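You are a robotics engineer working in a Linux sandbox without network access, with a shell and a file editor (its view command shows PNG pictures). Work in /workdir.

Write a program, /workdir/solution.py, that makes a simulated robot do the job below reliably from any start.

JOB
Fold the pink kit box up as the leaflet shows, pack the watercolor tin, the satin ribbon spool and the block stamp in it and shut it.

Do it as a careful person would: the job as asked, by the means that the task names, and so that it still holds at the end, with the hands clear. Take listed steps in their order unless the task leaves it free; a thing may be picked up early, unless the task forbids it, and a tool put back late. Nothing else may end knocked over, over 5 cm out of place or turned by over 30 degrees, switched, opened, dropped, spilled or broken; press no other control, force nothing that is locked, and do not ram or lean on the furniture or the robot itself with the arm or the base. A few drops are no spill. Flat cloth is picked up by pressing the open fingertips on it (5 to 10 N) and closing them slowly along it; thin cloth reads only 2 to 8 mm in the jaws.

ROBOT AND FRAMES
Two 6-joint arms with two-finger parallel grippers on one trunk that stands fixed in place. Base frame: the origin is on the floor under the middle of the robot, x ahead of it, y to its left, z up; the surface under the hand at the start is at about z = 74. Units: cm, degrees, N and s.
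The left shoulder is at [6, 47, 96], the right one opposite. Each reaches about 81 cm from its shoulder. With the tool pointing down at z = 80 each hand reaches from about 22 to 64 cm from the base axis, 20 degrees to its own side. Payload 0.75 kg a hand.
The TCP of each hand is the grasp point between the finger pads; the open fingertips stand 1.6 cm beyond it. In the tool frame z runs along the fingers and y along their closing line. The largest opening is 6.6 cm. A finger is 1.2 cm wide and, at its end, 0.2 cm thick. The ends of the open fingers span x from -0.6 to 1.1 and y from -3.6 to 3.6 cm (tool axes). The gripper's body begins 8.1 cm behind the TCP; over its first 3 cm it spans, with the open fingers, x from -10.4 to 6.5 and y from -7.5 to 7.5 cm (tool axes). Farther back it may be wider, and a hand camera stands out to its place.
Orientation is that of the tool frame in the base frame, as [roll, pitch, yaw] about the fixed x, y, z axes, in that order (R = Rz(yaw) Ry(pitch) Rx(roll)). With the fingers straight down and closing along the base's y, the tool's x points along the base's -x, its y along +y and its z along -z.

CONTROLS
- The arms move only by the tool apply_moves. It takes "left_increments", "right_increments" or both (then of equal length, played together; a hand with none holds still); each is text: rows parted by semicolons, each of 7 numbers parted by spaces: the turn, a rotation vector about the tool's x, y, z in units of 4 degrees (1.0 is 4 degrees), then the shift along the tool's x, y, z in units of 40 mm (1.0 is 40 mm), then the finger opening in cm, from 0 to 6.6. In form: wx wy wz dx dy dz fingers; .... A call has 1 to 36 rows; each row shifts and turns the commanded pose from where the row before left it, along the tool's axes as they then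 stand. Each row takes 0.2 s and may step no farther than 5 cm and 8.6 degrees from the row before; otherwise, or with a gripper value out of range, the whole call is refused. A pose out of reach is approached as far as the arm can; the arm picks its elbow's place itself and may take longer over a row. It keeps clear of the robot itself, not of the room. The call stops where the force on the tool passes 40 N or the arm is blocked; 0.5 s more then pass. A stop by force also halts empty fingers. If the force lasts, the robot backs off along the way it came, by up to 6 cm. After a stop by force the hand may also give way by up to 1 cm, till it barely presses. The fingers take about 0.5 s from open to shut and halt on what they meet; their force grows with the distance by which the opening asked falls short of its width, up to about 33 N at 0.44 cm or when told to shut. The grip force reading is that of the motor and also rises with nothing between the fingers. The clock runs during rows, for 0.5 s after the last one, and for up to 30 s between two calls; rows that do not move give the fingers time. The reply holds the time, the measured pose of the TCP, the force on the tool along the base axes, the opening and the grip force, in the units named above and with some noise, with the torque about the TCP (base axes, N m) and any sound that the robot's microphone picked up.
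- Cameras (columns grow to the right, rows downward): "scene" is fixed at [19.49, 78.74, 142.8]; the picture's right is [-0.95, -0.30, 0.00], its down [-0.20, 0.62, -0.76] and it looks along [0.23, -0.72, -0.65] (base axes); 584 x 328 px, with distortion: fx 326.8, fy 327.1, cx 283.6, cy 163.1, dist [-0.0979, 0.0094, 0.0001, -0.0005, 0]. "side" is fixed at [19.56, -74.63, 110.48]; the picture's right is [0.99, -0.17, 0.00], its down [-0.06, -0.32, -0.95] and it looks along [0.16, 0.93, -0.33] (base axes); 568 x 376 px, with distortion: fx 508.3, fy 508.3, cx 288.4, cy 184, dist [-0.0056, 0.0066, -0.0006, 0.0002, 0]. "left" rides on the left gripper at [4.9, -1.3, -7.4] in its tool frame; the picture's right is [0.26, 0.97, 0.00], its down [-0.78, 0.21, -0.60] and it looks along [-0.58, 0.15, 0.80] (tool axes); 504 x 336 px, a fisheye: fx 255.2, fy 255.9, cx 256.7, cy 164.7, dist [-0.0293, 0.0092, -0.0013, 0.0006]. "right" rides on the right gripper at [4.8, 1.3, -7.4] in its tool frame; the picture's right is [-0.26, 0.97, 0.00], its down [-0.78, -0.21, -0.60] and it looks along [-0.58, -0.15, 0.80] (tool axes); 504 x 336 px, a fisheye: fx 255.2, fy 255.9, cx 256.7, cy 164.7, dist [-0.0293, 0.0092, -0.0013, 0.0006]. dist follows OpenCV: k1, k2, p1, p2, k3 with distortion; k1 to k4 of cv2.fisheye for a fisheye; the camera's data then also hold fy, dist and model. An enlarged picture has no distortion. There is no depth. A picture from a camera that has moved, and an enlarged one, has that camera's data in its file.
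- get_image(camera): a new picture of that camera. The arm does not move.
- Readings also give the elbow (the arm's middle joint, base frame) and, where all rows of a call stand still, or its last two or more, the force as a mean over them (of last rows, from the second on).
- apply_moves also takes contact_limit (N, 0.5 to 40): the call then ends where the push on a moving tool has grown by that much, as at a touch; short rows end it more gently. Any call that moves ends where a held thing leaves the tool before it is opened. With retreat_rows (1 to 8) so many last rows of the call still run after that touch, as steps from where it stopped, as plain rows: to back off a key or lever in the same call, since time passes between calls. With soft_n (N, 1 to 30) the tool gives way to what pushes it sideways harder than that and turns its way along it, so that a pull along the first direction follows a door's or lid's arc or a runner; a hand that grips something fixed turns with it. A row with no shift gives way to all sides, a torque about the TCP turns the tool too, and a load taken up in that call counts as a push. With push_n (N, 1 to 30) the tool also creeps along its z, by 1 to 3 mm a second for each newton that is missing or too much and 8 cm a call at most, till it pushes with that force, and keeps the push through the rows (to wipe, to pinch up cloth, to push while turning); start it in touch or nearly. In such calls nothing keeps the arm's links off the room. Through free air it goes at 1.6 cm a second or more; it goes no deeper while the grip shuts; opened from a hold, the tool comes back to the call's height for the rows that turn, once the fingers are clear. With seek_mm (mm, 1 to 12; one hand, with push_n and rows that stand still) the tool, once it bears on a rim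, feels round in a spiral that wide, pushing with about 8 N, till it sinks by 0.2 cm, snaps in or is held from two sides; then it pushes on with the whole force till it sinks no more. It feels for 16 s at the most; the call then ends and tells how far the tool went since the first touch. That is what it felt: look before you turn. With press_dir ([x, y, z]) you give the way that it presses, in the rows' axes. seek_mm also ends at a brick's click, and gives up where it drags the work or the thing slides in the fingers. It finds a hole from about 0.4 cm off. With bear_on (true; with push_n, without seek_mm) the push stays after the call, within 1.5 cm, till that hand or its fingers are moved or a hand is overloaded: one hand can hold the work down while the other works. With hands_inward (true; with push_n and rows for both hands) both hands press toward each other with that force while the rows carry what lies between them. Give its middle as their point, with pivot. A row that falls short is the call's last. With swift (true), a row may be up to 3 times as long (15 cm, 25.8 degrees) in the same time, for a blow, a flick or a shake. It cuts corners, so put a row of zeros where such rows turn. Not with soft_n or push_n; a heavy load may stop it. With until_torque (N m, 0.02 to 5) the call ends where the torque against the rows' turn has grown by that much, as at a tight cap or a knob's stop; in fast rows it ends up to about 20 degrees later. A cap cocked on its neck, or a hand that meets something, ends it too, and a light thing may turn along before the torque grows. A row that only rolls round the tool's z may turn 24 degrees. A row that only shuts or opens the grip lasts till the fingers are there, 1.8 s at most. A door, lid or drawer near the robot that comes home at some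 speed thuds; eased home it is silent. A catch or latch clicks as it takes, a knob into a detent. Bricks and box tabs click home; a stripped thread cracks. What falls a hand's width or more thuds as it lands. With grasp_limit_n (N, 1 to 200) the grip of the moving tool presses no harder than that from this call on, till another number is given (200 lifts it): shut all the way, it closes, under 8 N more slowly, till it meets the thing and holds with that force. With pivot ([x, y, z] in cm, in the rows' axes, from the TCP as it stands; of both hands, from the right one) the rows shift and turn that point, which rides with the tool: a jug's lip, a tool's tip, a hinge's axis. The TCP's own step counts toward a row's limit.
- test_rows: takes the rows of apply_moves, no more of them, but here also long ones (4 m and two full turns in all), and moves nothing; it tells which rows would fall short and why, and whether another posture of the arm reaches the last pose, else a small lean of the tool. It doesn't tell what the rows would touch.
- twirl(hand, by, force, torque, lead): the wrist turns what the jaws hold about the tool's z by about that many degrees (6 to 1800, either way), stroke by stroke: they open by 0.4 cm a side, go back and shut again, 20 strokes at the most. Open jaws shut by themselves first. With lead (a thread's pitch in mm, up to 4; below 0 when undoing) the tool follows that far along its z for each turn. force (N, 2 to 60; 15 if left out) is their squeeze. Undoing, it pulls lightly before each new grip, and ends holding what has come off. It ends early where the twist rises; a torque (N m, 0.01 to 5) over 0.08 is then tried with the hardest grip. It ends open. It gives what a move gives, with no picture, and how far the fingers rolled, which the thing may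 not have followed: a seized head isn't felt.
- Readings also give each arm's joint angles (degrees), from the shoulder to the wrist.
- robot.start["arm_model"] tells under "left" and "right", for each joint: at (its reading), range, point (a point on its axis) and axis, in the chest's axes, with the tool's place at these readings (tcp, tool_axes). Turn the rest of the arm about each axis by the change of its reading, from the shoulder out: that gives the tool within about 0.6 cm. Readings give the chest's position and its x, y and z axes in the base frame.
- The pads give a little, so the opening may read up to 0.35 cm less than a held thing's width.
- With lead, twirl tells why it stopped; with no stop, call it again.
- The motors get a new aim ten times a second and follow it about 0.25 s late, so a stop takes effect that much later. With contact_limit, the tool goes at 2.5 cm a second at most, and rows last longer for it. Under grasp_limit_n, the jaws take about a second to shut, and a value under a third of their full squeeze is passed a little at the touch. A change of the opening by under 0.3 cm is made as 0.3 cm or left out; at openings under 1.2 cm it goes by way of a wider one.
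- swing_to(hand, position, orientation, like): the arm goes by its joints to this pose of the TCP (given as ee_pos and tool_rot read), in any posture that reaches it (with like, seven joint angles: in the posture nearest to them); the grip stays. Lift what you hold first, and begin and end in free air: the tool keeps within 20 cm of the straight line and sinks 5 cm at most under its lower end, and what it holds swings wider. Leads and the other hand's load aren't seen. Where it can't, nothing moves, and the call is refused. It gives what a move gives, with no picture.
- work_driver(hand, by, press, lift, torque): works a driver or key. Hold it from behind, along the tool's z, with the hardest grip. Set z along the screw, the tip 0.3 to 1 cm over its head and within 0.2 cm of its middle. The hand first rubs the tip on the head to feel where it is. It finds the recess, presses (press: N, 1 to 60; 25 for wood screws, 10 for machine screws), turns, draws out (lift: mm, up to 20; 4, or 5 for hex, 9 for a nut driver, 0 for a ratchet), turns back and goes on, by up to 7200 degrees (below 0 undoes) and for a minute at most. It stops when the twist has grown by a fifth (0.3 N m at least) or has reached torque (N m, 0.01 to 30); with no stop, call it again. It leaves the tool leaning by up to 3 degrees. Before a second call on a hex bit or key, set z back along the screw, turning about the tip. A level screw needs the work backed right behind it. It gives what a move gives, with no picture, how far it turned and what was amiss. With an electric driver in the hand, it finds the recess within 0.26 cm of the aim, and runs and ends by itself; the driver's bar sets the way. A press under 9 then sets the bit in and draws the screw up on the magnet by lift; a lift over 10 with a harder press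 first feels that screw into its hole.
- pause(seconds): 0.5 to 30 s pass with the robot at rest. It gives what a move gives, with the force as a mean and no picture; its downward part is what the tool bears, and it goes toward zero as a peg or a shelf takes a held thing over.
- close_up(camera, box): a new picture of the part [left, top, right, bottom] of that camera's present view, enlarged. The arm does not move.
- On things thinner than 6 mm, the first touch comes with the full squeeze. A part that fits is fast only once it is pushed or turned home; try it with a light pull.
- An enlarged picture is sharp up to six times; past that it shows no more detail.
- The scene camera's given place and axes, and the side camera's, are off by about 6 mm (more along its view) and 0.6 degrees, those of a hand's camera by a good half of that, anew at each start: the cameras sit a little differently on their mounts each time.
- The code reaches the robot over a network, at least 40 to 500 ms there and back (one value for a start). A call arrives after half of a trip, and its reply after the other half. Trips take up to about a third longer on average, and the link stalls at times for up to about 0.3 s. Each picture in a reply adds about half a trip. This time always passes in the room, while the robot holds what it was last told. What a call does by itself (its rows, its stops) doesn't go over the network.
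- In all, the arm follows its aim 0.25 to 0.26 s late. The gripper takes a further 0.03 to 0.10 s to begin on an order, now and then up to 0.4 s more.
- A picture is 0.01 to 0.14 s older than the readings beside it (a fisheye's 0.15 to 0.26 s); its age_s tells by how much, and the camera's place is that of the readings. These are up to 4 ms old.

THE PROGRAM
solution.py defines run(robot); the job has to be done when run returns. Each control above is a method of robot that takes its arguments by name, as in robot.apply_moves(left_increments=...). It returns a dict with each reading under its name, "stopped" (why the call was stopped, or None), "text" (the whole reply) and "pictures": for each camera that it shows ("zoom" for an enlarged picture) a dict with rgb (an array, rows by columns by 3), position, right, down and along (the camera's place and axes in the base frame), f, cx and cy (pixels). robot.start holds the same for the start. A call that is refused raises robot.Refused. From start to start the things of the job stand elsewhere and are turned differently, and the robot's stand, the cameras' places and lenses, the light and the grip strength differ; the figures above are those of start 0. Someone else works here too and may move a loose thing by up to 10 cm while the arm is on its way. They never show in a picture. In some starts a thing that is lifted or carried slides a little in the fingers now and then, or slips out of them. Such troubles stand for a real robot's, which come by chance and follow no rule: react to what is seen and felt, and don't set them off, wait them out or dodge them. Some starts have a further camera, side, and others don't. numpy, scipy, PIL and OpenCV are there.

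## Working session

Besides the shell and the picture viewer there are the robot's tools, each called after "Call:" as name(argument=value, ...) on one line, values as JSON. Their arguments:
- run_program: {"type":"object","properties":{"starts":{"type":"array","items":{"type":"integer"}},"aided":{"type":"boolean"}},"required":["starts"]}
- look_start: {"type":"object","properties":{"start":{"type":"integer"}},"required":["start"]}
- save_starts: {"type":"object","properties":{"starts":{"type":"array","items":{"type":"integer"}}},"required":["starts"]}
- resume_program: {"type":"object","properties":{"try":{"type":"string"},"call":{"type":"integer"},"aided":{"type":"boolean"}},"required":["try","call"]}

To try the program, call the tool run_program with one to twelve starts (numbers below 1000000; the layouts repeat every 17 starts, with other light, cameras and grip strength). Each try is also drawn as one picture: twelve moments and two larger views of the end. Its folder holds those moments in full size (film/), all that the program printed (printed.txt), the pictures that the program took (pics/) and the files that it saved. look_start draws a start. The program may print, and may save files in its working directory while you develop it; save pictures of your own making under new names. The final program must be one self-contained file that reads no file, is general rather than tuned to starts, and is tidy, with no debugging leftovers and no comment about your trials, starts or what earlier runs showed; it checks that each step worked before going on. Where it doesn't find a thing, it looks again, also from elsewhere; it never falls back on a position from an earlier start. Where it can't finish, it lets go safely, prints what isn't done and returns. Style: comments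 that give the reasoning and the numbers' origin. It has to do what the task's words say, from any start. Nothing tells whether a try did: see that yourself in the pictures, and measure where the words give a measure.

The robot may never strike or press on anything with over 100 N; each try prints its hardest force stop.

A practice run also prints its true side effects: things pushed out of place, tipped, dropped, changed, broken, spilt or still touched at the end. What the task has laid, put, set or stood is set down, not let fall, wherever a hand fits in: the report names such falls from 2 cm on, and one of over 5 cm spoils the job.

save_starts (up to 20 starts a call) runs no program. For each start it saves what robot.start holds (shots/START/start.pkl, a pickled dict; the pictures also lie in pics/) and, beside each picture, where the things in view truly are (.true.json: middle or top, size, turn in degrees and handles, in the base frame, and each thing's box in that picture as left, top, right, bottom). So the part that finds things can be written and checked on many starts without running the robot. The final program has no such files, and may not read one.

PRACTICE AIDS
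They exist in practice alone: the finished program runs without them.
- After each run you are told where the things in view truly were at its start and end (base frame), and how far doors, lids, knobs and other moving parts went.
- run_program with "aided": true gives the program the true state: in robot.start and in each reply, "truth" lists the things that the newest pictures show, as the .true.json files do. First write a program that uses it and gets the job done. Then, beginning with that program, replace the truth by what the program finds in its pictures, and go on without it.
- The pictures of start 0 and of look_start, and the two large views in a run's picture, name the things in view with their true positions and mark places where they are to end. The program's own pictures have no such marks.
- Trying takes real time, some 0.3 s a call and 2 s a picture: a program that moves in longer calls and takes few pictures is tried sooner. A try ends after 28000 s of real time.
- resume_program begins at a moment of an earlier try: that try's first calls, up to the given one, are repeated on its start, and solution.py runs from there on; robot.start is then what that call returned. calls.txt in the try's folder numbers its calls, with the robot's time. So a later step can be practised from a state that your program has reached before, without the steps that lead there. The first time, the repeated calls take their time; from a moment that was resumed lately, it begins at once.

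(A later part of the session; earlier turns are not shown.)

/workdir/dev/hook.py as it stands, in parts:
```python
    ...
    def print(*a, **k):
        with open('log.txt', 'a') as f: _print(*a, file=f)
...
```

```bash
cd /workdir; cp keep/final_c.py solution.py; grep -E "F\[|STOP|Trouble|pinch|\(" runs/101_start280/log.txt | grep -v -E "move|spot" | cut -c1-190 | head -48; echo; grep -E "F\[" runs/101_start297/log.txt | grep pinch_up | cut -c1-190; for d in runs/101_start*; do echo "$d: $(grep -E 'Trouble' $d/log.txt | cut -c1-60 | tr '\n' '|')"; done
```

```text
     (-0.65 -0.03)
   . pinch sideR 6.0 box [37.7, 5.3, 74.1] 0.0 tilt 0 sideR=38.6
     (-0.99 0.04)
   . pinch sideL 6.33 box [42.8, 5.3, 74.1] 0.0 tilt 0 sideL=40.6
   F[153] pinch_up:1347 right 9 [-5.1 -6.2  4.9] asked [0. 0. 0.] off [ 0.09 -0.1  -0.13] cmd-q [ 0.38 -0.52 -0.83 -0.41  0.29  0.44] far 47
   F[154] pinch_up:1348 right 10 [-5.7 -7.4  3.6] asked [0. 0. 0.] off [-0.05  0.03  0.12] cmd-q [ 0.28 -0.23 -1.06 -0.2   0.48  0.37] far 48
   F[155] pinch_up:1351 right 20 [ -7.  -11.7  14.2] asked [-0.02  1.5  -1.  ] off [ 0.27 -0.52  0.3 ] cmd-q [ 1.44  0.16 -1.16 -0.02 -0.72  0.56] far 48
   F[156] pinch_up:1351 right 20 [ -7.7 -14.4  12.3] asked [-0.02  1.9  -1.  ] off [ 0.38 -0.55  0.31] cmd-q [ 1.71  0.17 -1.29  0.24 -0.53  0.56] far 49
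   F[157] pinch_up:1357 right 8 [ 2.3  2.2 -6.8] asked [0. 0. 0.] off [ 0.06 -0.    0.2 ] cmd-q [ 0.29 -1.65 -0.83 -0.28  0.44  0.21] far 49
   F[161] pinch_up:1347 right 9 [-5.7 -6.2  2.9] asked [0. 0. 0.] off [ 0.12  0.02 -0.01] cmd-q [ 0.46 -0.3  -0.86 -0.46  0.56  0.91] far 48
   F[162] pinch_up:1348 right 10 [-5.4 -7.1  3.8] asked [0. 0. 0.] off [-0.09  0.1   0.02] cmd-q [ 0.26 -0.23 -1.01 -0.28  0.72  0.77] far 48
   F[163] pinch_up:1351 right 37 [-17.  -22.8  23.2] asked [-0.02  1.5  -1.  ] off [ 0.07 -0.98  0.36] cmd-q [ 1.41  0.61 -1.56  0.43 -1.53 -0.09] far 48
   F[164] pinch_up:1351 right 31 [-13.6 -18.4  21.4] asked [-0.02  1.9  -1.  ] off [ 0.25 -1.02  0.37] cmd-q [ 1.76  0.55 -1.59  0.63 -1.35  0.13] far 48
   F[165] pinch_up:1351 right 28 [-11.3 -17.4  18.9] asked [-0.02  2.3  -1.  ] off [ 0.45 -0.78  0.4 ] cmd-q [ 2.02  0.32 -1.16  0.33 -1.25  0.63] far 49
   F[166] pinch_up:1357 right 13 [ 6.5  8.4 -7. ] asked [0. 0. 0.] off [-0.01  0.32  0.01] cmd-q [-0.02 -1.91 -0.48  0.16  0.95  0.02] far 49
   F[170] pinch_up:1347 right 9 [-5.4 -7.3  2. ] asked [0. 0. 0.] off [-0.04 -0.12 -0.  ] cmd-q [ 0.18 -0.27 -1.07  0.    0.68  0.03] far 48
   F[171] pinch_up:1348 right 10 [-5.5 -8.1  3.5] asked [0. 0. 0.] off [-0.01 -0.14  0.03] cmd-q [ 0.27 -0.1  -1.39  0.32  0.92  0.11] far 48
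   [172] STOP stopped in row 6 (right hand): the force on the tool passed its limit at 40 N (the reading [-1.9, 0.1, -0.6] [-3.4, -3.3, 2.9]
   F[172] pinch_up:1351 right 6 [-3.4 -3.3  2.9] asked [-0.02  1.5  -1.  ] off [ 0.08 -1.22  0.51] cmd-q [ 1.44  1.01 -2.13  0.73 -1.6  -0.22] far 48
   F[191] pinch_up:1347 right 9 [-5.1 -6.   4.2] asked [0. 0. 0.] off [-0.01 -0.04 -0.07] cmd-q [ 0.59 -0.91 -1.07 -0.69  0.86  0.97] far 48
   F[192] pinch_up:1348 right 10 [-6.2 -7.3  3.2] asked [0. 0. 0.] off [0.06 0.24 0.09] cmd-q [ 0.45 -0.96 -0.75 -0.57  0.82  0.79] far 48
   F[193] pinch_up:1351 right 28 [-12.3 -18.1  16.9] asked [ 0.01  1.5  -1.  ] off [ 0.24 -0.69  0.27] cmd-q [ 1.63 -0.33 -1.3   0.07 -0.47  0.36] far 49
   F[194] pinch_up:1351 right 23 [ -8.5 -16.8  13.9] asked [ 0.01  1.9  -1.  ] off [ 0.35 -0.65  0.28] cmd-q [ 1.85 -0.35 -1.44  0.43 -0.13  0.31] far 49
   F[195] pinch_up:1351 right 14 [-4.2 -9.5  9.1] asked [ 0.01  2.3  -1.  ] off [ 0.18 -0.16  0.32] cmd-q [ 1.7  -0.4  -1.36 -0.11  0.34  0.88] far 50
   F[196] pinch_up:1357 right 12 [ 6.8  6.4 -7.2] asked [0. 0. 0.] off [-0.09  0.31  0.27] cmd-q [-0.   -2.13 -0.85  0.38  1.18 -0.46] far 50
   F[200] pinch_up:1347 right 10 [-5.6 -7.9  3.1] asked [0. 0. 0.] off [ 0.01 -0.34 -0.02] cmd-q [ 0.63 -0.47 -1.51 -0.43  1.33  0.57] far 48
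   F[201] pinch_up:1348 right 11 [-5.5 -8.6  3.3] asked [0. 0. 0.] off [-0.   -0.01  0.01] cmd-q [ 0.55 -0.55 -1.33 -0.48  1.17  0.67] far 49
   F[202] pinch_up:1351 right 34 [-14.8 -20.9  22.8] asked [ 0.01  1.5  -1.  ] off [ 0.21 -0.89  0.37] cmd-q [ 1.64  0.18 -1.71  0.32 -0.92 -0.  ] far 49
   [203] STOP stopped in row 3 (right hand): the force on the tool passed its limit at 40 N (the reading [-1.6, 0.3, -0.7] [-3.9, -4.8, -0.7]
   F[203] pinch_up:1351 right 6 [-3.9 -4.8 -0.7] asked [ 0.01  1.9  -1.  ] off [ 0.34 -0.88  0.4 ] cmd-q [ 2.    0.18 -1.72  0.09 -0.77  0.67] far 50
   F[233] pinch_up:1347 right 10 [-5.6 -7.8  3.7] asked [0. 0. 0.] off [-0.01 -0.15  0.12] cmd-q [ 0.49 -0.82 -1.63  1.09  1.24 -0.77] far 46
   F[234] pinch_up:1348 right 9 [-5.1 -7.4  2.4] asked [0. 0. 0.] off [-0.   -0.11  0.09] cmd-q [ 0.67 -0.75 -1.56  0.47  1.06 -0.13] far 46
   F[235] pinch_up:1351 right 22 [ -9.3 -15.   13.5] asked [ 0.01  1.5  -1.  ] off [ 0.21 -0.73  0.23] cmd-q [ 1.69 -0.32 -1.83  0.84 -0.54 -0.17] far 47
   F[236] pinch_up:1351 right 23 [ -8.2 -16.   13.8] asked [ 0.01  1.9  -1.  ] off [ 0.28 -0.67  0.28] cmd-q [ 2.01 -0.25 -1.97  0.48 -0.18  0.5 ] far 47
   F[237] pinch_up:1351 right 12 [-3.6 -9.3  7.1] asked [ 0.02  2.3  -1.  ] off [0.06 0.03 0.31] cmd-q [ 1.39 -0.48 -1.69  1.02  0.19  0.23] far 48
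   F[238] pinch_up:1357 right 11 [ 6.2  6.5 -6.7] asked [0. 0. 0.] off [0.   0.28 0.03] cmd-q [ 0.3  -2.39 -1.24  0.61  1.63 -0.26] far 48
   F[242] pinch_up:1347 right 10 [-5.5 -7.1  3.1] asked [0. 0. 0.] off [ 0.02 -0.18 -0.03] cmd-q [ 0.71 -0.8  -1.71  0.23  1.43  0.17] far 46
   F[243] pinch_up:1348 right 10 [-5.8 -7.3  3.2] asked [0. 0. 0.] off [ 0.   -0.03  0.1 ] cmd-q [ 0.69 -0.69 -1.68  0.11  1.29  0.5 ] far 47
   F[244] pinch_up:1351 right 37 [-15.9 -22.7  24.7] asked [ 0.01  1.5  -1.  ] off [ 0.16 -1.04  0.36] cmd-q [ 1.7   0.09 -2.35  1.2  -0.83 -0.69] far 47
   [245] STOP stopped in row 3 (right hand): the force on the tool passed its limit at 40 N (the reading [-3.0, 1.3, -1.2] [2.3, 4.0, 2.3]
   F[245] pinch_up:1351 right 5 [2.3 4.  2.3] asked [ 0.01  1.9  -1.  ] off [ 0.21 -1.18  0.37] cmd-q [ 2.    0.17 -2.58  1.22 -0.84 -0.28] far 47
   F[264] pinch_up:1347 right 9 [-5.5 -6.7  3.2] asked [0. 0. 0.] off [0.13 0.22 0.09] cmd-q [ 0.8  -0.86 -1.1  -0.72  0.7   0.65] far 47
   F[265] pinch_up:1348 right 6 [-2.4 -3.2  4.5] asked [0. 0. 0.] off [0.02 0.1  0.03] cmd-q [ 0.67 -0.88 -1.06 -0.29  0.54  0.2 ] far 47
   F[266] pinch_up:1351 right 24 [ -9.1 -16.1  14.7] asked [ 0.02  1.5  -1.  ] off [ 0.18 -0.62  0.28] cmd-q [ 1.82 -0.16 -1.74 -0.24 -0.33  0.89] far 47
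   F[267] pinch_up:1351 right 23 [ -8.9 -16.6  13.5] asked [ 0.03  1.9  -1.  ] off [ 0.34 -0.54  0.27] cmd-q [ 1.99 -0.34 -1.54  0.06 -0.38  0.59] far 48
   F[268] pinch_up:1357 right 10 [ 3.9  5.9 -7.3] asked [0. 0. 0.] off [0.08 0.19 0.09] cmd-q [ 0.54 -2.31 -0.96 -0.06  1.15  0.15] far 48
   F[272] pinch_up:1347 right 10 [-5.1 -8.5  2.2] asked [0. 0. 0.] off [ 0.17 -0.1   0.11] cmd-q [ 0.91 -0.74 -1.02 -0.39  0.69  0.66] far 47
   F[273] pinch_up:1348 right 10 [-6.4 -7.1  3.6] asked [0. 0. 0.] off [-0.07 -0.02 -0.03] cmd-q [ 0.73 -0.81 -1.04 -0.14  0.55  0.45] far 47

   F[142] pinch_up:1364 left 28 [ 9.9 -4.2 25.7] asked [ -2.     0.   -15.61] off [-0.08  0.1  -0.08] cmd-q [ 1.02  1.69  0.72 -0.45  0.12 -0.48] far 57
   F[179] pinch_up:1347 right 9 [-4.9 -6.3  4.8] asked [0. 0. 0.] off [-0.15 -0.19 -0.07] cmd-q [ 0.15 -0.38 -0.59 -0.65 -0.41  0.64] far 47
   F[180] pinch_up:1348 right 9 [-5.3 -6.6  3. ] asked [0. 0. 0.] off [ 0.09 -0.03  0.01] cmd-q [ 0.25 -0.44 -0.47 -0.55 -0.24  0.73] far 48
   F[181] pinch_up:1351 right 15 [ -6.5 -10.4   8.2] asked [-0.02  1.5  -1.  ] off [0.03 0.12 0.1 ] cmd-q [ 0.72 -0.33 -0.5  -0.18 -0.57  0.4 ] far 49
   F[182] pinch_up:1364 right 18 [ 3.8  1.6 17.1] asked [ -0.03   2.   -13.38] off [-0.    0.2   0.03] cmd-q [ 0.75  1.05  0.89  0.14  0.35 -0.73] far 49
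   F[183] pinch_up:1369 right 26 [ -8.  -14.4  19.6] asked [ -0.06   3.5  -13.38] off [0.17 0.73 0.04] cmd-q [ 1.23  0.14  1.28  0.91 -2.    0.03] far 51
   F[184] pinch_up:1372 right 13 [ 7.9  9.7 -4.2] asked [0. 0. 0.] off [ 0.18 -0.02  0.09] cmd-q [-0.04 -2.12  0.3   0.32 -0.67 -0.46] far 49
runs/101_start241: Trouble: the fold sideR does not stay|Trouble: the box cannot be made out|
runs/101_start272: 
runs/101_start279: 
runs/101_start280: Trouble: a move was stopped: stopped in row 6 (right hand): |Trouble: a move was stopped: stopped in row 3 (right hand): |Trouble: a move was stopped: stopped in row 3 (right hand): |Trouble: a move was stopped: stopped in row 6 (right hand): |Trouble: a move was stopped: stopped in row 2 (right hand): |Trouble: a move was stopped: stopped in row 6 (right hand): |
runs/101_start282: 
runs/101_start287: 
runs/101_start292: 
runs/101_start294: Trouble: the fold sideR does not stay|
runs/101_start295: Trouble: the right hand cannot reach [41.1 -9.  77.7]|
runs/101_start297: 
runs/101_start301: 
runs/101_start304: 
```

```bash
cd /workdir; cat runs/101_start*/log.txt | grep -E "^   F\[" | awk '{k=$2" "$3; v=$4; if (v>m[k]) m[k]=v; if (v>24) n[k]++; if (v>30) h[k]++} END {for (k in m) if (m[k]>24) print k, "max", m[k], "n>24:", n[k], "n>30:", h[k]}' | sort
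```

```text
crease_wings:2099 right max 30 n>24: 6 n>30: 
fold_over:1403 left max 30 n>24: 11 n>30: 
fold_over:1404 left max 32 n>24: 2 n>30: 1
fold_over:1405 left max 31 n>24: 1 n>30: 1
hold:1276 left max 26 n>24: 1 n>30: 
pinch_up:1347 left max 27 n>24: 2 n>30: 
pinch_up:1348 left max 27 n>24: 4 n>30: 
pinch_up:1351 left max 25 n>24: 1 n>30: 
pinch_up:1351 right max 40 n>24: 13 n>30: 6
pinch_up:1364 left max 29 n>24: 9 n>30: 
pinch_up:1369 left max 26 n>24: 3 n>30: 
pinch_up:1369 right max 31 n>24: 8 n>30: 1
roll_in:1523 left max 26 n>24: 1 n>30: 
work_tabs:1536 right max 27 n>24: 6 n>30: 
```

```bash
cd /workdir; for d in runs/101_start{241,294,295} runs/099_start{258,266}; do echo "== $d"; sed -n '/MARK make_ready/,/MARK break_creases/p' $d/log.txt | grep -v -E "F\[|spot|move" | cut -c1-130; done; echo; for d in runs/101_start* runs/099_start* runs/097_start*; do echo "$d $(grep -B1 -E '\. pinch' $d/log.txt | grep -v '^--' | sed -E 's/box .*tilt [0-9]+//; s/\. pinch//; s/^ +//' | sed -E 's/.*(\([^()]*\))$/\1/' | tr '\n' ' ' | cut -c1-260)"; done | sed 's/runs.//'
```

```text
== runs/101_start241
MARK make_ready call 119 t=194.9 box [39.0, 5.4, 74.2] -1.0 tilt 0 
     (-0.85 -0.01)
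   . pinch sideR 5.25 box [37.1, 5.2, 74.1] 0.0 tilt 0 
     (-0.73 -0.02)
   . pinch sideR 5.25 box [36.6, 5.0, 74.1] 1.0 tilt 0 
Trouble: the fold sideR does not stay
   TROUBLE at call 159 box [36.6, 5.0, 74.2] 1.0 tilt 0 
   left tip [12.69  5.83  7.1 ] gap 6.59 F [-12.7   8.2   1.2] q [ 35.  47.  61.  13.  68. -57.]
   right tip [ -0.36 -18.11  14.24] gap 6.55 F [ 2.8  2.3 -1.5] q [ 42.  17. 101.  17.  52. -65.]
     (-0.68 -0.02)
   . pinch sideR 5.37 box [36.6, 5.0, 74.1] 1.0 tilt 0 sideR=1.3
     (-0.66 0.00)
   . pinch sideR 5.99 box [37.0, 4.9, 74.1] 0.0 tilt 0 sideR=40.0
     (-0.46 0.04)
   . pinch sideL 6.29 box [41.4, 4.9, 74.1] 0.0 tilt 0 sideL=40.4
     (-0.84 0.00)
   . pinch inner 6.29 box [41.3, 6.5, 74.2] 0.0 tilt 0 rim=9.8 inner=37.4
MARK break_creases call 263 t=424.7 box [41.4, 5.8, 74.2] 1.0 tilt 0 
== runs/101_start294
MARK make_ready call 106 t=187.2 box [39.0, 5.9, 74.2] 0.0 tilt 0 
     (-0.94 -0.07)
   . pinch sideR 5.24 box [37.2, 5.8, 74.1] 0.0 tilt 0 
     (-0.80 -0.06)
   . pinch sideR 5.37 box [36.4, 5.2, 74.1] 0.0 tilt 0 
Trouble: the fold sideR does not stay
   TROUBLE at call 146 box [36.3, 5.3, 74.2] 0.0 tilt 0 
   left tip [12.86  5.93  7.3 ] gap 6.56 F [-10.9   8.3   0.7] q [ 36.  48.  60.  10.  70. -58.]
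   right tip [  0.07 -18.08  14.31] gap 6.59 F [ 2.5  2.2 -1.8] q [ 42.  16. 103.  19.  49. -59.]
     (-0.79 -0.06)
   . pinch sideR 5.24 box [36.8, 5.0, 74.1] 0.0 tilt 0 sideR=5.5
     (-0.80 -0.06)
   . pinch sideR 5.94 box [36.8, 5.2, 74.1] 0.0 tilt 0 sideR=44.4
     (-0.55 -0.00)
   . pinch sideL 6.18 box [41.6, 5.1, 74.1] 1.0 tilt 0 sideL=39.4
     (-0.55 0.00)
   . pinch inner 6.24 box [41.6, 6.5, 74.2] 1.0 tilt 0 rim=8.7 inner=38.7
MARK break_creases call 250 t=438.5 box [41.6, 6.1, 74.2] 1.0 tilt 0 
== runs/101_start295
MARK make_ready call 146 t=283.4 box [39.4, 4.8, 74.2] 2.0 tilt 0 
     (-0.78 -0.11)
   . pinch sideR 5.97 box [37.7, 4.7, 74.1] 2.0 tilt 0 sideR=38.9
     (-0.53 -0.03)
   . pinch sideL 5.35 box [41.2, 4.8, 74.1] 2.0 tilt 0 sideL=6.9
     (-0.02 -0.03) (-1.36 -0.03)
   . pinch sideL 6.15 box [42.2, 5.0, 74.1] 1.0 tilt 0 sideL=47.5
Trouble: the right hand cannot reach [41.1 -9.  77.7]
   TROUBLE at call 222 box [42.1, 6.6, 74.2] 0.0 tilt 0 
   left tip [-1.95 18.21 13.86] gap 6.55 F [-1.5  0.9  2.2] q [ 26.  14. 106.  21.  56. -73.]
   right tip [ -2.26 -15.66   0.11] gap 6.58 F [ 2.6  0.5 15.1] q [ 52.  40.  93. -25.  38.  63.]
     (-1.05 -0.01) (-0.94 -0.04)
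   . pinch inner 5.35 box [40.1, 6.5, 74.2] -1.0 tilt 0 inner=12.3
MARK break_creases call 260 t=521.6 box [41.1, 5.4, 74.2] -3.0 tilt 0 
== runs/099_start258
MARK make_ready call 107 t=209.8 box [39.0, 5.3, 74.2] -1.0 tilt 0 
     (-0.68 -0.08)
   . pinch sideR 5.3 box [37.2, 5.3, 74.1] -1.0 tilt 0 
     (-0.97 -0.04)
   . pinch sideR 5.28 box [36.4, 4.9, 74.1] 0.0 tilt 0 
Trouble: the fold sideR does not stay
   TROUBLE at call 141 box [36.4, 4.8, 74.2] 0.0 tilt 0 
   left tip [12.71  6.18  6.99] gap 6.58 F [-12.1   8.6   1.3] q [ 35.  47.  61.  13.  69. -56.]
   right tip [ -0.03 -18.2   14.32] gap 6.58 F [ 3.3  3.3 -1.9] q [ 42.  17. 101.  17.  51. -65.]
     (-1.02 -0.03)
   . pinch sideR 5.48 box [36.2, 4.8, 74.1] 1.0 tilt 0 
     (-0.96 -0.04)
   . pinch sideR 5.96 box [36.4, 4.8, 74.1] 1.0 tilt 0 sideR=38.3
     (-0.29 0.00)
   . pinch sideL 6.18 box [41.1, 4.8, 74.1] 1.0 tilt 0 sideL=40.3
     (-0.89 -0.05)
   . pinch inner 6.23 box [41.0, 6.4, 74.2] 1.0 tilt 0 rim=9.7 inner=37.8
MARK break_creases call 229 t=461.0 box [41.1, 5.6, 74.2] 2.0 tilt 0 
== runs/099_start266
MARK make_ready call 89 t=178.8 box [39.0, 5.0, 74.2] 0.0 tilt 0 
     (-0.88 -0.07)
   . pinch sideR 5.36 box [36.7, 5.1, 74.1] 1.0 tilt 0 
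     (-0.95 -0.07)
   . pinch sideR 5.43 box [36.3, 5.2, 74.2] 2.0 tilt 0 sideR=1.5
Trouble: the fold sideR does not stay
   TROUBLE at call 123 box [36.3, 5.1, 74.2] 2.0 tilt 0 
   left tip [12.94  5.91  7.06] gap 6.61 F [-11.3   7.3   1.8] q [ 36.  46.  63.  12.  67. -61.]
   right tip [  0.2  -18.05  14.43] gap 6.57 F [ 3.2  3.1 -2. ] q [ 42.  17. 101.  18.  49. -62.]
     (-0.86 -0.08)
   . pinch sideR 5.4 box [36.5, 5.2, 74.2] 1.0 tilt 0 sideR=5.4
     (-0.83 -0.07)
   . pinch sideR 5.93 box [36.7, 5.2, 74.1] 0.0 tilt 0 sideR=44.1
     (-0.96 -0.11)
   . pinch sideL 6.27 box [42.0, 5.1, 74.1] 1.0 tilt 0 sideL=39.9
     (-0.04 -0.01) (-1.44 0.02)
   . pinch inner 6.31 box [42.0, 7.4, 74.2] 1.0 tilt 0 rim=9.9 inner=37.4
MARK break_creases call 212 t=445.1 box [42.1, 6.7, 74.2] 1.0 tilt 0 

101_start241 (-0.85 -0.01) sideR 5.25   (-0.73 -0.02) sideR 5.25   (-0.68 -0.02) sideR 5.37  sideR=1.3 (-0.66 0.00) sideR 5.99  sideR=40.0 (-0.46 0.04) sideL 6.29  sideL=40.4 (-0.84 0.00) inner 6.29  rim=9.8 inner=37.4 
101_start272 (-0.61 -0.10) sideR 5.51  sideR=12.7 (-0.80 -0.02) sideL 6.3  sideL=40.4 (-0.74 -0.00) inner 6.23  rim=9.4 inner=38.1 
101_start279 (-0.74 -0.13) sideR 6.12  sideR=39.7 (-0.68 -0.04) sideL 6.34  sideL=41.2 (-1.26 0.05) inner 6.2  rim=9.2 inner=37.9 
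101_start280 (-0.65 -0.03) sideR 6.0  sideR=38.6 (-0.99 0.04) sideL 6.33  sideL=40.6 
101_start282 (-0.74 -0.11) sideR 5.99  sideR=38.8 (-0.93 -0.06) sideL 6.33  sideL=41.1 (-0.38 0.01) inner 6.21  rim=8.8 inner=38.8 
101_start287 (-0.38 -0.03) sideR 6.03  sideR=39.5 (-0.57 0.00) sideL 6.34  sideL=41.3 (-0.97 0.01) inner 6.3  rim=9.2 inner=38.2 
101_start292 (-0.69 -0.06) sideR 5.96  sideR=39.0 (-0.97 0.06) sideL 6.28  sideL=40.4 (-0.70 -0.01) inner 6.32  rim=11.1 inner=35.9 
101_start294 (-0.94 -0.07) sideR 5.24   (-0.80 -0.06) sideR 5.37   (-0.79 -0.06) sideR 5.24  sideR=5.5 (-0.80 -0.06) sideR 5.94  sideR=44.4 (-0.55 -0.00) sideL 6.18  sideL=39.4 (-0.55 0.00) inner 6.24  rim=8.7 inner=38.7 
101_start295 (-0.78 -0.11) sideR 5.97  sideR=38.9 (-0.53 -0.03) sideL 5.35  sideL=6.9 (-1.36 -0.03) sideL 6.15  sideL=47.5 (-0.94 -0.04) inner 5.35  inner=12.3 
101_start297 (-0.59 -0.02) sideR 5.32  sideR=10.8 (-0.45 -0.01) sideR 5.92  sideR=49.3 (-0.99 0.00) sideL 6.12  sideL=39.5 (-0.62 0.04) inner 6.3  rim=10.6 inner=37.0 
101_start301 (-0.79 -0.10) sideR 5.3   (-0.65 -0.07) sideR 6.14  sideR=39.8 (-0.73 -0.03) sideL 6.36  sideL=41.0 (-0.77 -0.03) inner 6.24  rim=8.5 inner=38.8 
101_start304 (-0.84 -0.04) sideR 5.42  sideR=10.1 (-0.75 -0.05) sideR 5.88  sideR=47.9 (-0.89 -0.03) sideL 6.31  sideL=40.7 (-0.63 0.08) inner 6.23  rim=8.2 inner=39.4 
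099_start255 (-0.72 -0.07) sideR 5.35   (-0.68 -0.04) sideR 5.95  sideR=38.0 (-0.84 -0.02) sideL 6.22  sideL=40.4 (-0.76 0.03) inner 6.19  rim=8.5 inner=39.0 
099_start256 (-0.46 -0.07) sideR 5.96  sideR=39.2 (-0.93 -0.05) sideL 6.36  sideL=41.2 (-0.84 0.06) inner 6.22  rim=8.6 inner=38.6 
099_start257 (-0.52 -0.06) sideR 5.96  sideR=38.5 (-0.91 -0.08) sideL 6.33  sideL=41.4 (-0.58 0.03) inner 6.23  rim=7.9 inner=39.9 
099_start258 (-0.68 -0.08) sideR 5.3   (-0.97 -0.04) sideR 5.28   (-1.02 -0.03) sideR 5.48   (-0.96 -0.04) sideR 5.96  sideR=38.3 (-0.29 0.00) sideL 6.18  sideL=40.3 (-0.89 -0.05) inner 6.23  rim=9.7 inner=37.8 
099_start259 (-0.79 -0.11) sideR 6.02  sideR=38.7 (-0.79 0.06) sideL 6.34  sideL=41.1 (-1.11 -0.01) inner 6.29  rim=10.3 inner=37.2 
099_start260 (-0.69 -0.08) sideR 6.06  sideR=39.3 (-2.35 0.01) sideL 6.35  sideL=41.3 (-1.03 -0.04) inner 6.25  rim=9.2 inner=38.8 
099_start262 (-0.92 -0.14) sideR 5.97  sideR=38.6 (-0.49 -0.05) sideL 6.31  sideL=41.1 (-0.84 -0.02) inner 6.21  rim=8.9 inner=38.7 
099_start263 (-0.76 -0.01) sideR 5.52  sideR=2.4 (-0.89 -0.02) sideR 5.98  sideR=41.1 (-0.83 0.04) sideL 6.28  sideL=40.2 (-0.55 0.03) inner 6.23  rim=9.4 inner=38.2 
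099_start265 (-0.70 -0.09) sideR 5.96  sideR=38.7 (-0.85 -0.11) sideL 6.31  sideL=41.4 (-0.74 0.01) inner 5.24  inner=11.9 (-0.88 0.00) inner 6.12  rim=8.1 inner=52.3 
099_start266 (-0.88 -0.07) sideR 5.36   (-0.95 -0.07) sideR 5.43  sideR=1.5 (-0.86 -0.08) sideR 5.4  sideR=5.4 (-0.83 -0.07) sideR 5.93  sideR=44.1 (-0.96 -0.11) sideL 6.27  sideL=39.9 (-1.44 0.02) inner 6.31  rim=9.9 inner=37.4 
099_start268 (-0.80 -0.05) sideR 6.0  sideR=38.7 (-0.48 0.01) sideL 6.34  sideL=40.9 (-1.00 -0.03) inner 6.3  rim=10.0 inner=37.2 
099_start274 (-0.56 -0.02) sideR 5.98  sideR=38.6 (-0.81 -0.04) sideL 6.31  sideL=40.7 (-0.58 -0.01) inner 6.29  rim=9.8 inner=37.7 
097_start208 (-0.61 -0.05) sideR 5.92  sideR=38.6 (-1.06 0.01) sideL 6.34  sideL=41.0 (-0.87 0.02) inner 6.24  rim=8.7 inner=39.4 
097_start209 (-0.54 -0.06) sideR 5.27  sideR=13.2 (-0.78 0.03) sideL 6.3  sideL=40.9 (-0.99 0.02) inner 6.14  rim=7.2 inner=39.9 
097_start210 (-0.56 -0.09) sideR 5.98  sideR=39.0 (-0.86 0.06) sideL 6.23  sideL=40.1 (-0.70 0.05) inner 6.23  rim=10.0 inner=37.5 
097_start211 (-0.69 -0.12) sideR 6.14  sideR=40.0 (-1.18 0.02) sideL 6.28  sideL=40.7 (-0.75 -0.07) inner 6.32  rim=10.6 inner=36.8 
097_start212 (-0.72 -0.02) sideR 5.36  sideR=4.4 (-0.58 -0.02) sideR 5.96  sideR=43.6 (-0.88 -0.12) sideL 6.33  sideL=41.2 (-1.06 0.01) inner 6.3  rim=9.6 inner=37.3 
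097_start213 (-0.58 0.00) sideR 5.3   (-0.90 0.00) sideR 6.02  sideR=38.3 (-1.69 -0.01) sideL 6.32  sideL=40.8 (-1.31 -0.01) inner 5.03  inner=11.3 (-1.36 -0.01) inner 6.09  rim=7.5 inner=51.5 
097_start214 (-0.85 -0.12) sideR 5.98  sideR=39.1 (-0.90 -0.06) sideL 6.3  sideL=40.8 (-0.62 -0.04) inner 6.3  rim=9.5 inner=37.7 
097_start215 (-0.70 -0.05) sideR 5.97  sideR=39.0 (-0.87 -0.15) sideL 6.35  sideL=41.2 (-0.93 -0.06) inner 6.3  rim=9.8 inner=37.6 
097_start216 (-0.69 -0.08) sideR 5.56   (-0.92 -0.05) sideR 5.27  sideR=12.6 (-0.75 -0.04) sideL 6.34  sideL=40.9 (-1.16 0.02) inner 5.2  inner=11.3 (-0.92 0.00) inner 6.14  rim=8.5 inner=51.7 
097_start217 
097_start220 (-0.72 -0.09) sideR 5.96  sideR=38.6 (-0.89 -0.17) sideL 6.3  sideL=41.0 (-0.79 0.02) inner 6.3  rim=11.0 inner=36.8 
097_start223 
```

```bash
cd /workdir; cat src/d_track.py
```

```text
# ---------------------------------------------------------------- finding the box in pictures

TABLE_Z = 74.0      # from the robot's description
LOCKED = 0.01       # how well the angle of a fold is known that the tabs hold fast
PINK = 0.085        # a tint halfway between the table's and the box's


def sample(image, px):
    return map_coordinates(image, [px[..., 1], px[..., 0]], order=int(image.dtype != bool), mode="nearest")


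def peak(values, offsets):
    """For each row the offset and height of its highest inner value, refined by a parabola."""
    k, i = values[:, 1:-1].argmax(1) + 1, np.arange(len(values))
    a, b, c = values[i, k - 1], values[i, k], values[i, k + 1]
    fine = np.clip(0.5 * (a - c) / np.minimum(a - 2 * b + c, -1e-6), -1, 1)
    return offsets[k] + fine * (offsets[1] - offsets[0]), b


def image_normals(project, pts, along, outward):
    px = project(pts)
    t, o = project(pts + 0.03 * along) - px, project(pts + 0.03 * outward) - px
    n = np.stack([t[:, 1], -t[:, 0]], 1)
    n /= np.maximum(np.linalg.norm(n, axis=1, keepdims=True), 1e-9)
    return px, n * np.where((n * o).sum(1) < 0, -1, 1)[:, None]


def seat_camera(arm, pic):
    """The camera's error on its mount, from the outline of the open fingers; None if unclear."""
    pts, along, out = [], [], []
    for s in (-1, 1):
        # The fingers' outline as this camera sees it: outer edge, end edge, inner edge (tool frame).
        for a, b, o, n in (((0.87, 3.71, 1.3), (1.33, 4.62, -0.9), Z, 10), ((0.62, 3.307, 1.6), (0.04, 3.307, 1.6), Z, 6),
                           ((-0.29, 3.35, 1.2), (-1.58, 3.7, -2.4), -Y, 12)):
            a, b = vec(*a) * (1, s, 1), vec(*b) * (1, s, 1)
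            pts += list(np.linspace(a, b, n))
            along += [unit(b - a)] * n
            out += [o * (1, s, 1)] * n
    pts, along, out = map(np.array, (pts, along, out))
    grey = cv2.GaussianBlur(pic.rgb.astype(np.float32).mean(2), (0, 0), 0.7)
    seat = inv(arm.read) @ pic.pose
    x = np.zeros(6)
    for reach in (30, 25, 15, 8, 4, 3):
        px, n = image_normals(lambda p: pic.project(p, nudged(seat, x)), pts, along, out)
        s = np.arange(-reach - 1, reach + 1.01, 0.5)
        prof = sample(grey, px[:, None] + n[:, None] * s[:, None])
        d, step = peak(prof[:, 4:] - prof[:, :-4], s[2:-2])
        ok, c = step > 15, max(reach / 2, 1.5)

        def residuals(x):
            e = (((pic.project(pts, nudged(seat, x)) - px) * n).sum(1) - d)[ok] / 0.5
            return np.r_[np.sign(e) * c * np.sqrt(np.log1p((e / c) ** 2)), x / vec(.35, .35, .35, .3, .3, .3)]
        x = least_squares(residuals, x).x
    good = np.sum(np.abs(residuals(x)[:-6]) < 1)
    return nudged(seat, x) @ inv(seat) if good > 0.75 * len(pts) else None


def ancestors(name):
    return [] if name == "floor" else ancestors(PANELS[name].parent) + [name]


MOVED_BY = np.array([[h in ancestors(n) for h in HINGES] for n in PANELS], float)


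class View(Picture):
    """A picture with its camera's name, the arm's posture, and what is pink or robot in it."""

    def __init__(self, data, name, arm=None):
        super().__init__(data)
        self.name = name
        if arm:
            self.read, self.basis = arm.read, arm.offset_basis(arm.q)
        self.classify()

    def classify(self):
        rgb = cv2.GaussianBlur(self.rgb.astype(np.float32), (0, 0), 0.7)
        bright = rgb.max(2)
        level = np.percentile(bright, 85)
        # Magenta against green: near 0 for wood, grey and black, and linear in a blur's mix.
        self.pink = (rgb[..., 0] + rgb[..., 2]) / 2 - rgb[..., 1]
        smooth = cv2.GaussianBlur(rgb, (0, 0), 1.5)
        dark = (bright < 0.3 * level) | ((bright < 0.6 * level) & (np.ptp(smooth, axis=2) < 0.25 * bright))
        self.robot = cv2.dilate(cv2.morphologyEx(dark.astype(np.uint8), cv2.MORPH_OPEN, np.ones((7, 7))), np.ones((5, 5))) > 0
        self.wood = (smooth[..., 1] - smooth[..., 2] > 0.13 * bright) & ~self.robot
        tint = self.pink / (bright + 20)
        self.tint = tint - (np.median(tint[self.wood]) if self.wood.mean() > 0.02 else -0.03)     # the table's is 0

    def plan(self, image, pose, T, lo, hi, step):
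        """An image of this view laid on the xy plane of frame T (rows: y), and where that is in sight."""
        gx, gy = np.meshgrid(np.arange(lo[0], hi[0], step), np.arange(lo[1], hi[1], step))
        px = self.project(apply(T, np.stack([gx, gy, 0 * gx], -1)), pose).astype(np.float32)
        return cv2.remap(image, px[..., 0], px[..., 1], cv2.INTER_LINEAR), self.inside(px, 1)


class Edges:
    """The places in a view where, by the model, pink ends: at a cut edge or at a fold's skyline."""

    def __init__(self, view, pose, box, angles):
        self.view, self.pose, self.box, self.frames = view, pose, box, panel_frames(angles)
        panel, face = EDGE_PANEL, EDGE_FACE
        R = np.array([(box @ self.frames[n])[:3, :3] for n in PANELS])[panel]
        out, normal = np.einsum("nij,nj->ni", R, EDGE_NORMAL), R[:, :, 2]
        W = apply(box, place(self.frames, panel, EDGE_POINT))
        sight = W - pose[:3, 3]
        distance = np.linalg.norm(sight, axis=1)
        sight /= distance[:, None]
        across = np.cross(np.cross(out, normal), sight)
        across /= np.maximum(np.linalg.norm(across, axis=1, keepdims=True), 1e-6)
        # The bare edge of the board isn't pink: where it shows, both its sides are ends of pink.
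        bare = (face != 0) & ((out * sight).sum(1) < 0)
        way = np.where(bare[:, None], -face[:, None] * normal, out)
        across *= np.sign((across * way).sum(1))[:, None]
        W += HALF * np.where((face == 0)[:, None], across, face[:, None] * normal)
        px = view.project(W, pose)
        moves = np.stack([view.project(W + 0.02 * a, pose) - px for a in np.eye(3)], 1) / 0.02
        t = np.einsum("nij,ni->nj", moves, np.cross(out, normal))
        n = np.c_[t[:, 1], -t[:, 0]] / np.maximum(np.linalg.norm(t, axis=1, keepdims=True), 1e-9)
        n *= np.sign(np.einsum("nij,ni,nj->n", moves, across, n))[:, None]
        g = np.einsum("nij,nj->ni", moves, n)       # pixels across the edge for a cm
        width = 2 * HALF * np.abs((g * normal).sum(1)) * bare
        ok = view.inside(px, 4) & ((face * (normal * sight).sum(1) <= 0) | (width > 2))
        i = np.flatnonzero(ok)
        scale = np.linalg.norm(g[i], axis=1)

        def depth(d):
            rays = view.rays(px[i] + n[i] * d[:, None], inv(box) @ pose)
            return first_panel(self.frames, apply(inv(box), pose[:3, 3]), rays)
        inner = depth(-np.maximum(2.5, np.where(face[i] == 0, 0.3, 0.08) * scale))
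        outer = depth(np.maximum(2.5, 0.1 * scale))
        ok[i] = np.isfinite(inner) & (inner > distance[i] - 1) & (
            np.isinf(outer) | ((width[i] > 2.5) & (outer > distance[i] - 1)))
        ok &= ~view.robot[tuple(np.clip(px[:, ::-1], 0, (view.h - 1, view.w - 1)).astype(int).T)]
        self.panel, self.W, self.px, self.n, self.g = panel[ok], W[ok], px[ok], n[ok], g[ok]
        self.sd = np.hypot(0.4, 0.03 * np.linalg.norm(self.g, axis=1))

    def find(self, reach):
        """For each place the offset (pixels) of the best end of pink within reach, and if there is one."""
        most = np.ceil(reach.max(initial=3)) + 3
        s = np.arange(-most, most + 0.01, 0.5)
        q = self.px[:, None] + self.n[:, None] * s[:, None]
        pink, tint, free = (sample(im, q) for im in (self.view.pink, self.view.tint, ~self.view.robot))
        end = (tint[:, :-8] > PINK) & (tint[:, 8:] < 0.7 * tint[:, :-8]) & free[:, 4:-4]
        off = s[4:-4] / reach[:, None]
        drop = pink[:, 2:-6] - pink[:, 6:-2]
        i = np.arange(len(drop))
        k = (drop * end * (np.abs(off) <= 1) * (1 - 0.6 * off ** 2))[:, 1:-1].argmax(1) + 1
        near = np.clip(k[:, None] + np.arange(-2, 3), 0, drop.shape[1] - 1)
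        d, height = peak(drop[i[:, None], near], np.arange(-1, 1.1, 0.5))
        return s[4:-4][k] + d, end[i, k] & (np.abs(off[i, k]) <= 1) & (height > 4)

    def match(self, cov):
        """Offsets of the edges found, with their weights and their change with camera, box and folds."""
        def turned(point):
            return np.radians(np.cross(self.W - point, self.g))
        hinges = [(self.box @ self.frames[h], PANELS[h]) for h in HINGES]
        folds = np.array([turned(apply(T, p.hinge)) @ (T[:3, :3] @ p.axis) for T, p in hinges]).T
        J = np.hstack([-self.g, -turned(self.pose[:3, 3]), self.g, turned(self.box[:3, 3]), folds * MOVED_BY[self.panel]])
        d, found = self.find(np.clip(2.5 * np.sqrt(np.einsum("ij,jk,ik->i", J, cov, J)) + 3 * self.sd + 1, 0, 45))
        self.met = found & (np.abs(d) < 3 * self.sd)
        return J[found], d[found], self.sd[found] ** -2


def box_frame(b):
    return frame(from_rotvec((b[3], b[4], 0)) @ rot(Z, b[5]), b[:3])


class Tracker:
    """One Kalman filter over the arms' offsets, the fixed cameras' errors, the box and its folds."""

    def __init__(self, arms):
        self.arms = arms
        parts = [("left", Arm.OFFSET_SD), ("right", Arm.OFFSET_SD), ("scene", [0.7] * 3 + [0.5] * 3),
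                 ("side", [0.7] * 3 + [0.5] * 3), ("box", [2, 2, 0.03, 0.02, 0.02, 4]), ("folds", [0.1] * len(HINGES))]
        self.at, n = {}, 0
        for name, sd in parts:
            self.at[name] = slice(n, n + len(sd))
            n += len(sd)
        self.x = np.zeros(n)
        self.x[self.at["box"].start + 2] = TABLE_Z + HALF
        self.cov = np.diag(np.concatenate([sd for _, sd in parts]) ** 2)
        self.panel, self.met = np.zeros(0, int), np.zeros(0, bool)      # the last fit's edge places

    def copy(self):
        other = copy.copy(self)
        other.x, other.cov = self.x.copy(), self.cov.copy()
        return other

    @property
    def box(self):
        return box_frame(self.x[self.at["box"]])

    @property
    def angles(self):
        return dict(zip(HINGES, self.x[self.at["folds"]]))

    def reset(self, i, value, sd):
        self.cov[i, :] = self.cov[:, i] = 0
        self.x[i], self.cov[i, i] = value, sd ** 2

    def expect_fold(self, name, angle, sd):
        self.reset(self.at["folds"].start + HINGES.index(name), angle, sd)

    def loosen(self, cm=0.8, deg=2.5):
        """Between two looks the box may have slid, and its bent creases may have crept."""
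        i = np.r_[self.at["box"].start + np.array([0, 1, 5]), self.at["folds"]]
        creeps = (np.abs(self.x[i[3:]]) > 3) & (self.cov[i[3:], i[3:]] > (2 * LOCKED) ** 2)
        self.cov[i, i] += np.r_[cm, cm, deg, 1.0 * creeps] ** 2

    def corners(self):
        frames = panel_frames(self.angles)
        return np.vstack([apply(self.box @ frames[n], np.c_[p.outline, 0 * p.outline[:, 0]]) for n, p in PANELS.items()])

    def camera(self, view):
        """A view's true pose, how it changes with the state, and what no model explains (sd)."""
        H, at = np.zeros((6, len(self.x))), self.at[view.name]
        if view.name in self.arms:
            tool = nudged(view.read, view.basis @ self.x[at])
            pose = tool @ self.arms[view.name].mount @ inv(view.read) @ view.pose
            H[:, at] = carried(pose[:3, 3] - tool[:3, 3]) @ view.basis
            return pose, H, [0.05] * 3 + [0.12] * 3
        H[:, at] = np.eye(6)
        return nudged(view.pose, self.x[at]), H, [0.01] * 6

    def place_box(self, pose, cm, deg):
        i = self.at["box"].start
        for k, value, sd in ((0, pose[0, 3], cm), (1, pose[1, 3], cm), (5, yaw_of(pose), deg)):
            self.reset(i + k, value, sd)

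    def fitted(self, views, rounds=6):
        """A copy whose model edges are fitted to these views."""
        poses, H, sd = zip(*[self.camera(view) for view in views])
        rest, n = np.eye(len(self.x))[self.at["box"].start:], 6 * len(views)
        H = np.vstack([*H, rest])
        S = H @ self.cov @ H.T + np.diag(np.concatenate([*sd, np.zeros(len(rest))]) ** 2)
        z0 = np.r_[np.zeros(n), rest @ self.x]
        z, Si, C = z0.copy(), np.linalg.inv(S), S
        picks = [np.eye(len(z))[np.r_[i:i + 6, n:len(z)]] for i in range(0, n, 6)]      # each view's unknowns
        for k in range(rounds):
            wide = S * 0.25 ** k        # the search narrows as the fit settles
            box, angles = box_frame(z[n:n + 6]), dict(zip(HINGES, z[n + 6:]))
            edges = [Edges(view, nudged(pose, P[:6] @ z), box, angles) for view, pose, P in zip(views, poses, picks)]
            J, d, w = zip(*[e.match(P @ (wide + 0.1 * C) @ P.T) for e, P in zip(edges, picks)])
            J, d, w = np.vstack([j @ P for j, P in zip(J, picks)]), np.concatenate(d), np.concatenate(w)
            scale, step = 1 + 0.15 * ((J @ wide) * J).sum(1) * w, np.zeros(len(z))
            for _ in range(4):
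                # Cauchy weights; neighbours share their errors, so each counts as a quarter.
                rw = w / (1 + (d - J @ step) ** 2 * w / (2 * scale)) * 0.25
                C = np.linalg.inv(Si + (J.T * rw) @ J)
                step = C @ ((J.T * rw) @ d - Si @ (z - z0))
            z += step
        new, K = self.copy(), self.cov @ H.T @ Si
        new.x += K @ (z - z0)
        new.cov -= K @ (S - C) @ K.T
        new.panel, new.met = np.concatenate([e.panel for e in edges]), np.concatenate([e.met for e in edges])
        return new

    def share(self, fold=None):
        """How many of the edge places in sight the fit has met: of all, or of those that a fold moves."""
        met = self.met if fold is None else self.met[MOVED_BY[self.panel, HINGES.index(fold)] > 0]
        return met.sum() / max(len(met), 40 if fold is None else 8)

    def score(self):
        return self.met.sum() - 0.7 * (~self.met).sum()

    def search(self, view, near=None):
        """Where on the table the box's outline covers most pink and has least around it: pose, score."""
        pose, step, lo = self.camera(view)[0], 0.5, vec(-15, -55)
        plane = frame(p=(0, 0, TABLE_Z + 2 * HALF))
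        tint = np.clip(view.tint / PINK - 1, -1, 1) * ~view.robot
        tint, seen = view.plan(tint.astype(np.float32), pose, plane, lo, (105, 95), step)
        tint, best = tint * seen, (None, 0)
        frames = panel_frames(self.angles)
        at = self.box[:3, 3] if near else vec(42, 15, TABLE_Z)
        for yaw in yaw_of(self.box) + np.arange(-near, near + 1, 2) if near else np.arange(-180, 180, 4):
            shape = np.zeros((160, 160), np.uint8)
            for n, p in PANELS.items():
                rays = apply(flat_pose(*at, yaw) @ frames[n], np.c_[p.outline, 0 * p.outline[:, 0]]) - pose[:3, 3]
                cast = pose[:3, 3] + rays * (plane[2, 3] - pose[2, 3]) / np.minimum(rays[:, 2:], -1)
                cv2.fillPoly(shape, [np.round(((cast - at)[:, :2] / step + 80) * 8).astype(np.int32)], 1, shift=3)
            template = 2.0 * shape - cv2.dilate(shape, np.ones((13, 13)))
            fit = cv2.matchTemplate(tint, template.astype(np.float32), cv2.TM_CCORR) / np.abs(template).sum()
            _, score, _, corner = cv2.minMaxLoc(fit)
            if score > best[1]:
                best = flat_pose(*lo + (vec(*corner) + 80) * step, TABLE_Z + HALF, yaw), score
        return best
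```

```bash
cd /workdir; python3 - <<'EOF'
import pickle, glob, numpy as np
np.set_printoptions(precision=2, suppress=True, linewidth=200)
for f in sorted(glob.glob('runs/101_start*/st_look_round.pkl')+glob.glob('runs/099_start*/st_look_round.pkl')+glob.glob('runs/097_start*/st_look_round.pkl')):
    s = pickle.load(open(f,'rb'))
    print(f[5:17], *[(k, a['mount'][:3,3], 'NONE' if np.allclose(a['mount'], np.eye(4)) else '') for k,a in s['arms'].items()])
EOF
ls runs/101_start280/pics | head -5; ls runs/101_start280/s | head
```

```text
097_start208 ('left', array([-0.07,  0.33, -0.15]), '') ('right', array([ 0.19, -0.28, -0.2 ]), '')
097_start209 ('left', array([-0.56, -0.29,  0.1 ]), '') ('right', array([-0.04, -0.06, -0.17]), '')
097_start210 ('left', array([0.09, 0.08, 0.37]), '') ('right', array([ 0.3 , -0.18,  0.1 ]), '')
097_start211 ('left', array([-0.28,  0.14,  0.18]), '') ('right', array([-0.09,  0.05, -0.4 ]), '')
097_start212 ('left', array([ 0.22, -0.1 , -0.06]), '') ('right', array([0.09, 0.54, 0.13]), '')
097_start213 ('left', array([0.25, 0.08, 0.22]), '') ('right', array([-0.22,  0.02, -0.66]), '')
097_start214 ('left', array([-0.48, -0.15, -0.17]), '') ('right', array([-0.25, -0.08,  0.04]), '')
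097_start215 ('left', array([-0.18, -0.2 , -0.3 ]), '') ('right', array([-0.24,  0.08, -0.19]), '')
097_start216 ('left', array([-0.15,  0.07,  0.22]), '') ('right', array([ 0.23,  0.14, -0.17]), '')
097_start217 ('left', array([-0.48,  0.22,  0.13]), '') ('right', array([ 0.18,  0.25, -0.12]), '')
097_start220 ('left', array([-0.02, -0.38, -0.18]), '') ('right', array([ 0.57, -0.02, -0.76]), '')
097_start223 ('left', array([ 0.34, -0.14, -0.15]), '') ('right', array([-0.15, -0.12, -0.05]), '')
099_start255 ('left', array([-0.3 ,  0.64,  0.02]), '') ('right', array([ 0.54, -0.03, -0.71]), '')
099_start256 ('left', array([-0.22,  0.06,  0.01]), '') ('right', array([-0.43, -0.04,  0.47]), '')
099_start257 ('left', array([ 0.32, -0.11, -0.42]), '') ('right', array([-0.14, -0.19, -0.04]), '')
099_start258 ('left', array([ 0.07, -0.21, -0.13]), '') ('right', array([ 0.34, -0.05, -0.45]), '')
099_start259 ('left', array([-0.19,  0.17,  0.59]), '') ('right', array([-0.01,  0.14, -0.16]), '')
099_start260 ('left', array([-0.18,  0.58,  0.56]), '') ('right', array([-0.22, -0.19,  0.24]), '')
099_start262 ('left', array([-0.07, -0.14, -0.48]), '') ('right', array([-0.22, -0.03,  0.2 ]), '')
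099_start263 ('left', array([ 0.67, -0.17, -0.6 ]), '') ('right', array([-0.36,  0.41,  0.32]), '')
099_start265 ('left', array([ 0.51, -0.26, -0.3 ]), '') ('right', array([ 0.14,  0.02, -0.16]), '')
099_start266 ('left', array([0.17, 0.1 , 0.06]), '') ('right', array([-0.11, -0.01,  0.25]), '')
099_start268 ('left', array([ 0.27, -0.07, -0.04]), '') ('right', array([-0.07,  0.12,  0.19]), '')
099_start274 ('left', array([ 0.1 , -0.19,  0.16]), '') ('right', array([ 0.23, -0.13, -0.1 ]), '')
101_start241 ('left', array([0.35, 0.38, 0.34]), '') ('right', array([ 0.18,  0.2 , -0.01]), '')
101_start272 ('left', array([-0.43,  0.05,  0.2 ]), '') ('right', array([-0.07,  0.35,  0.11]), '')
101_start279 ('left', array([-0.09, -0.17, -0.15]), '') ('right', array([ 0.38, -0.07, -0.17]), '')
101_start280 ('left', array([ 0.05, -0.06, -0.1 ]), '') ('right', array([0., 0., 0.]), 'NONE')
101_start282 ('left', array([ 0.31, -0.06, -0.43]), '') ('right', array([-0.06,  0.22,  0.21]), '')
101_start287 ('left', array([-0.44, -0.09,  0.17]), '') ('right', array([0.09, 0.28, 0.02]), '')
101_start292 ('left', array([ 0.35, -0.05,  0.31]), '') ('right', array([-0.14,  0.11, -0.06]), '')
101_start294 ('left', array([ 0.39,  0.03, -0.25]), '') ('right', array([ 0.11,  0.06, -0.3 ]), '')
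101_start295 ('left', array([ 0.22, -0.24,  0.01]), '') ('right', array([ 0.12,  0.09, -0.12]), '')
101_start297 ('left', array([-0.07, -0.08, -0.22]), '') ('right', array([-0.22,  0.18, -0.32]), '')
101_start301 ('left', array([ 0.21, -0.43, -0.35]), '') ('right', array([-0.14, -0.  ,  0.08]), '')
101_start304 ('left', array([0.08, 0.07, 0.09]), '') ('right', array([-0.12,  0.04,  0.61]), '')
000_left.json
000_left.png
000_right.json
000_right.png
000_scene.json
173_trouble_scene.pkl
173_trouble_scene.png
174_trouble_right.pkl
174_trouble_right.png
175_trouble_left.pkl
175_trouble_left.png
176_trouble_side.pkl
176_trouble_side.png
204_trouble_scene.pkl
204_trouble_scene.png
```

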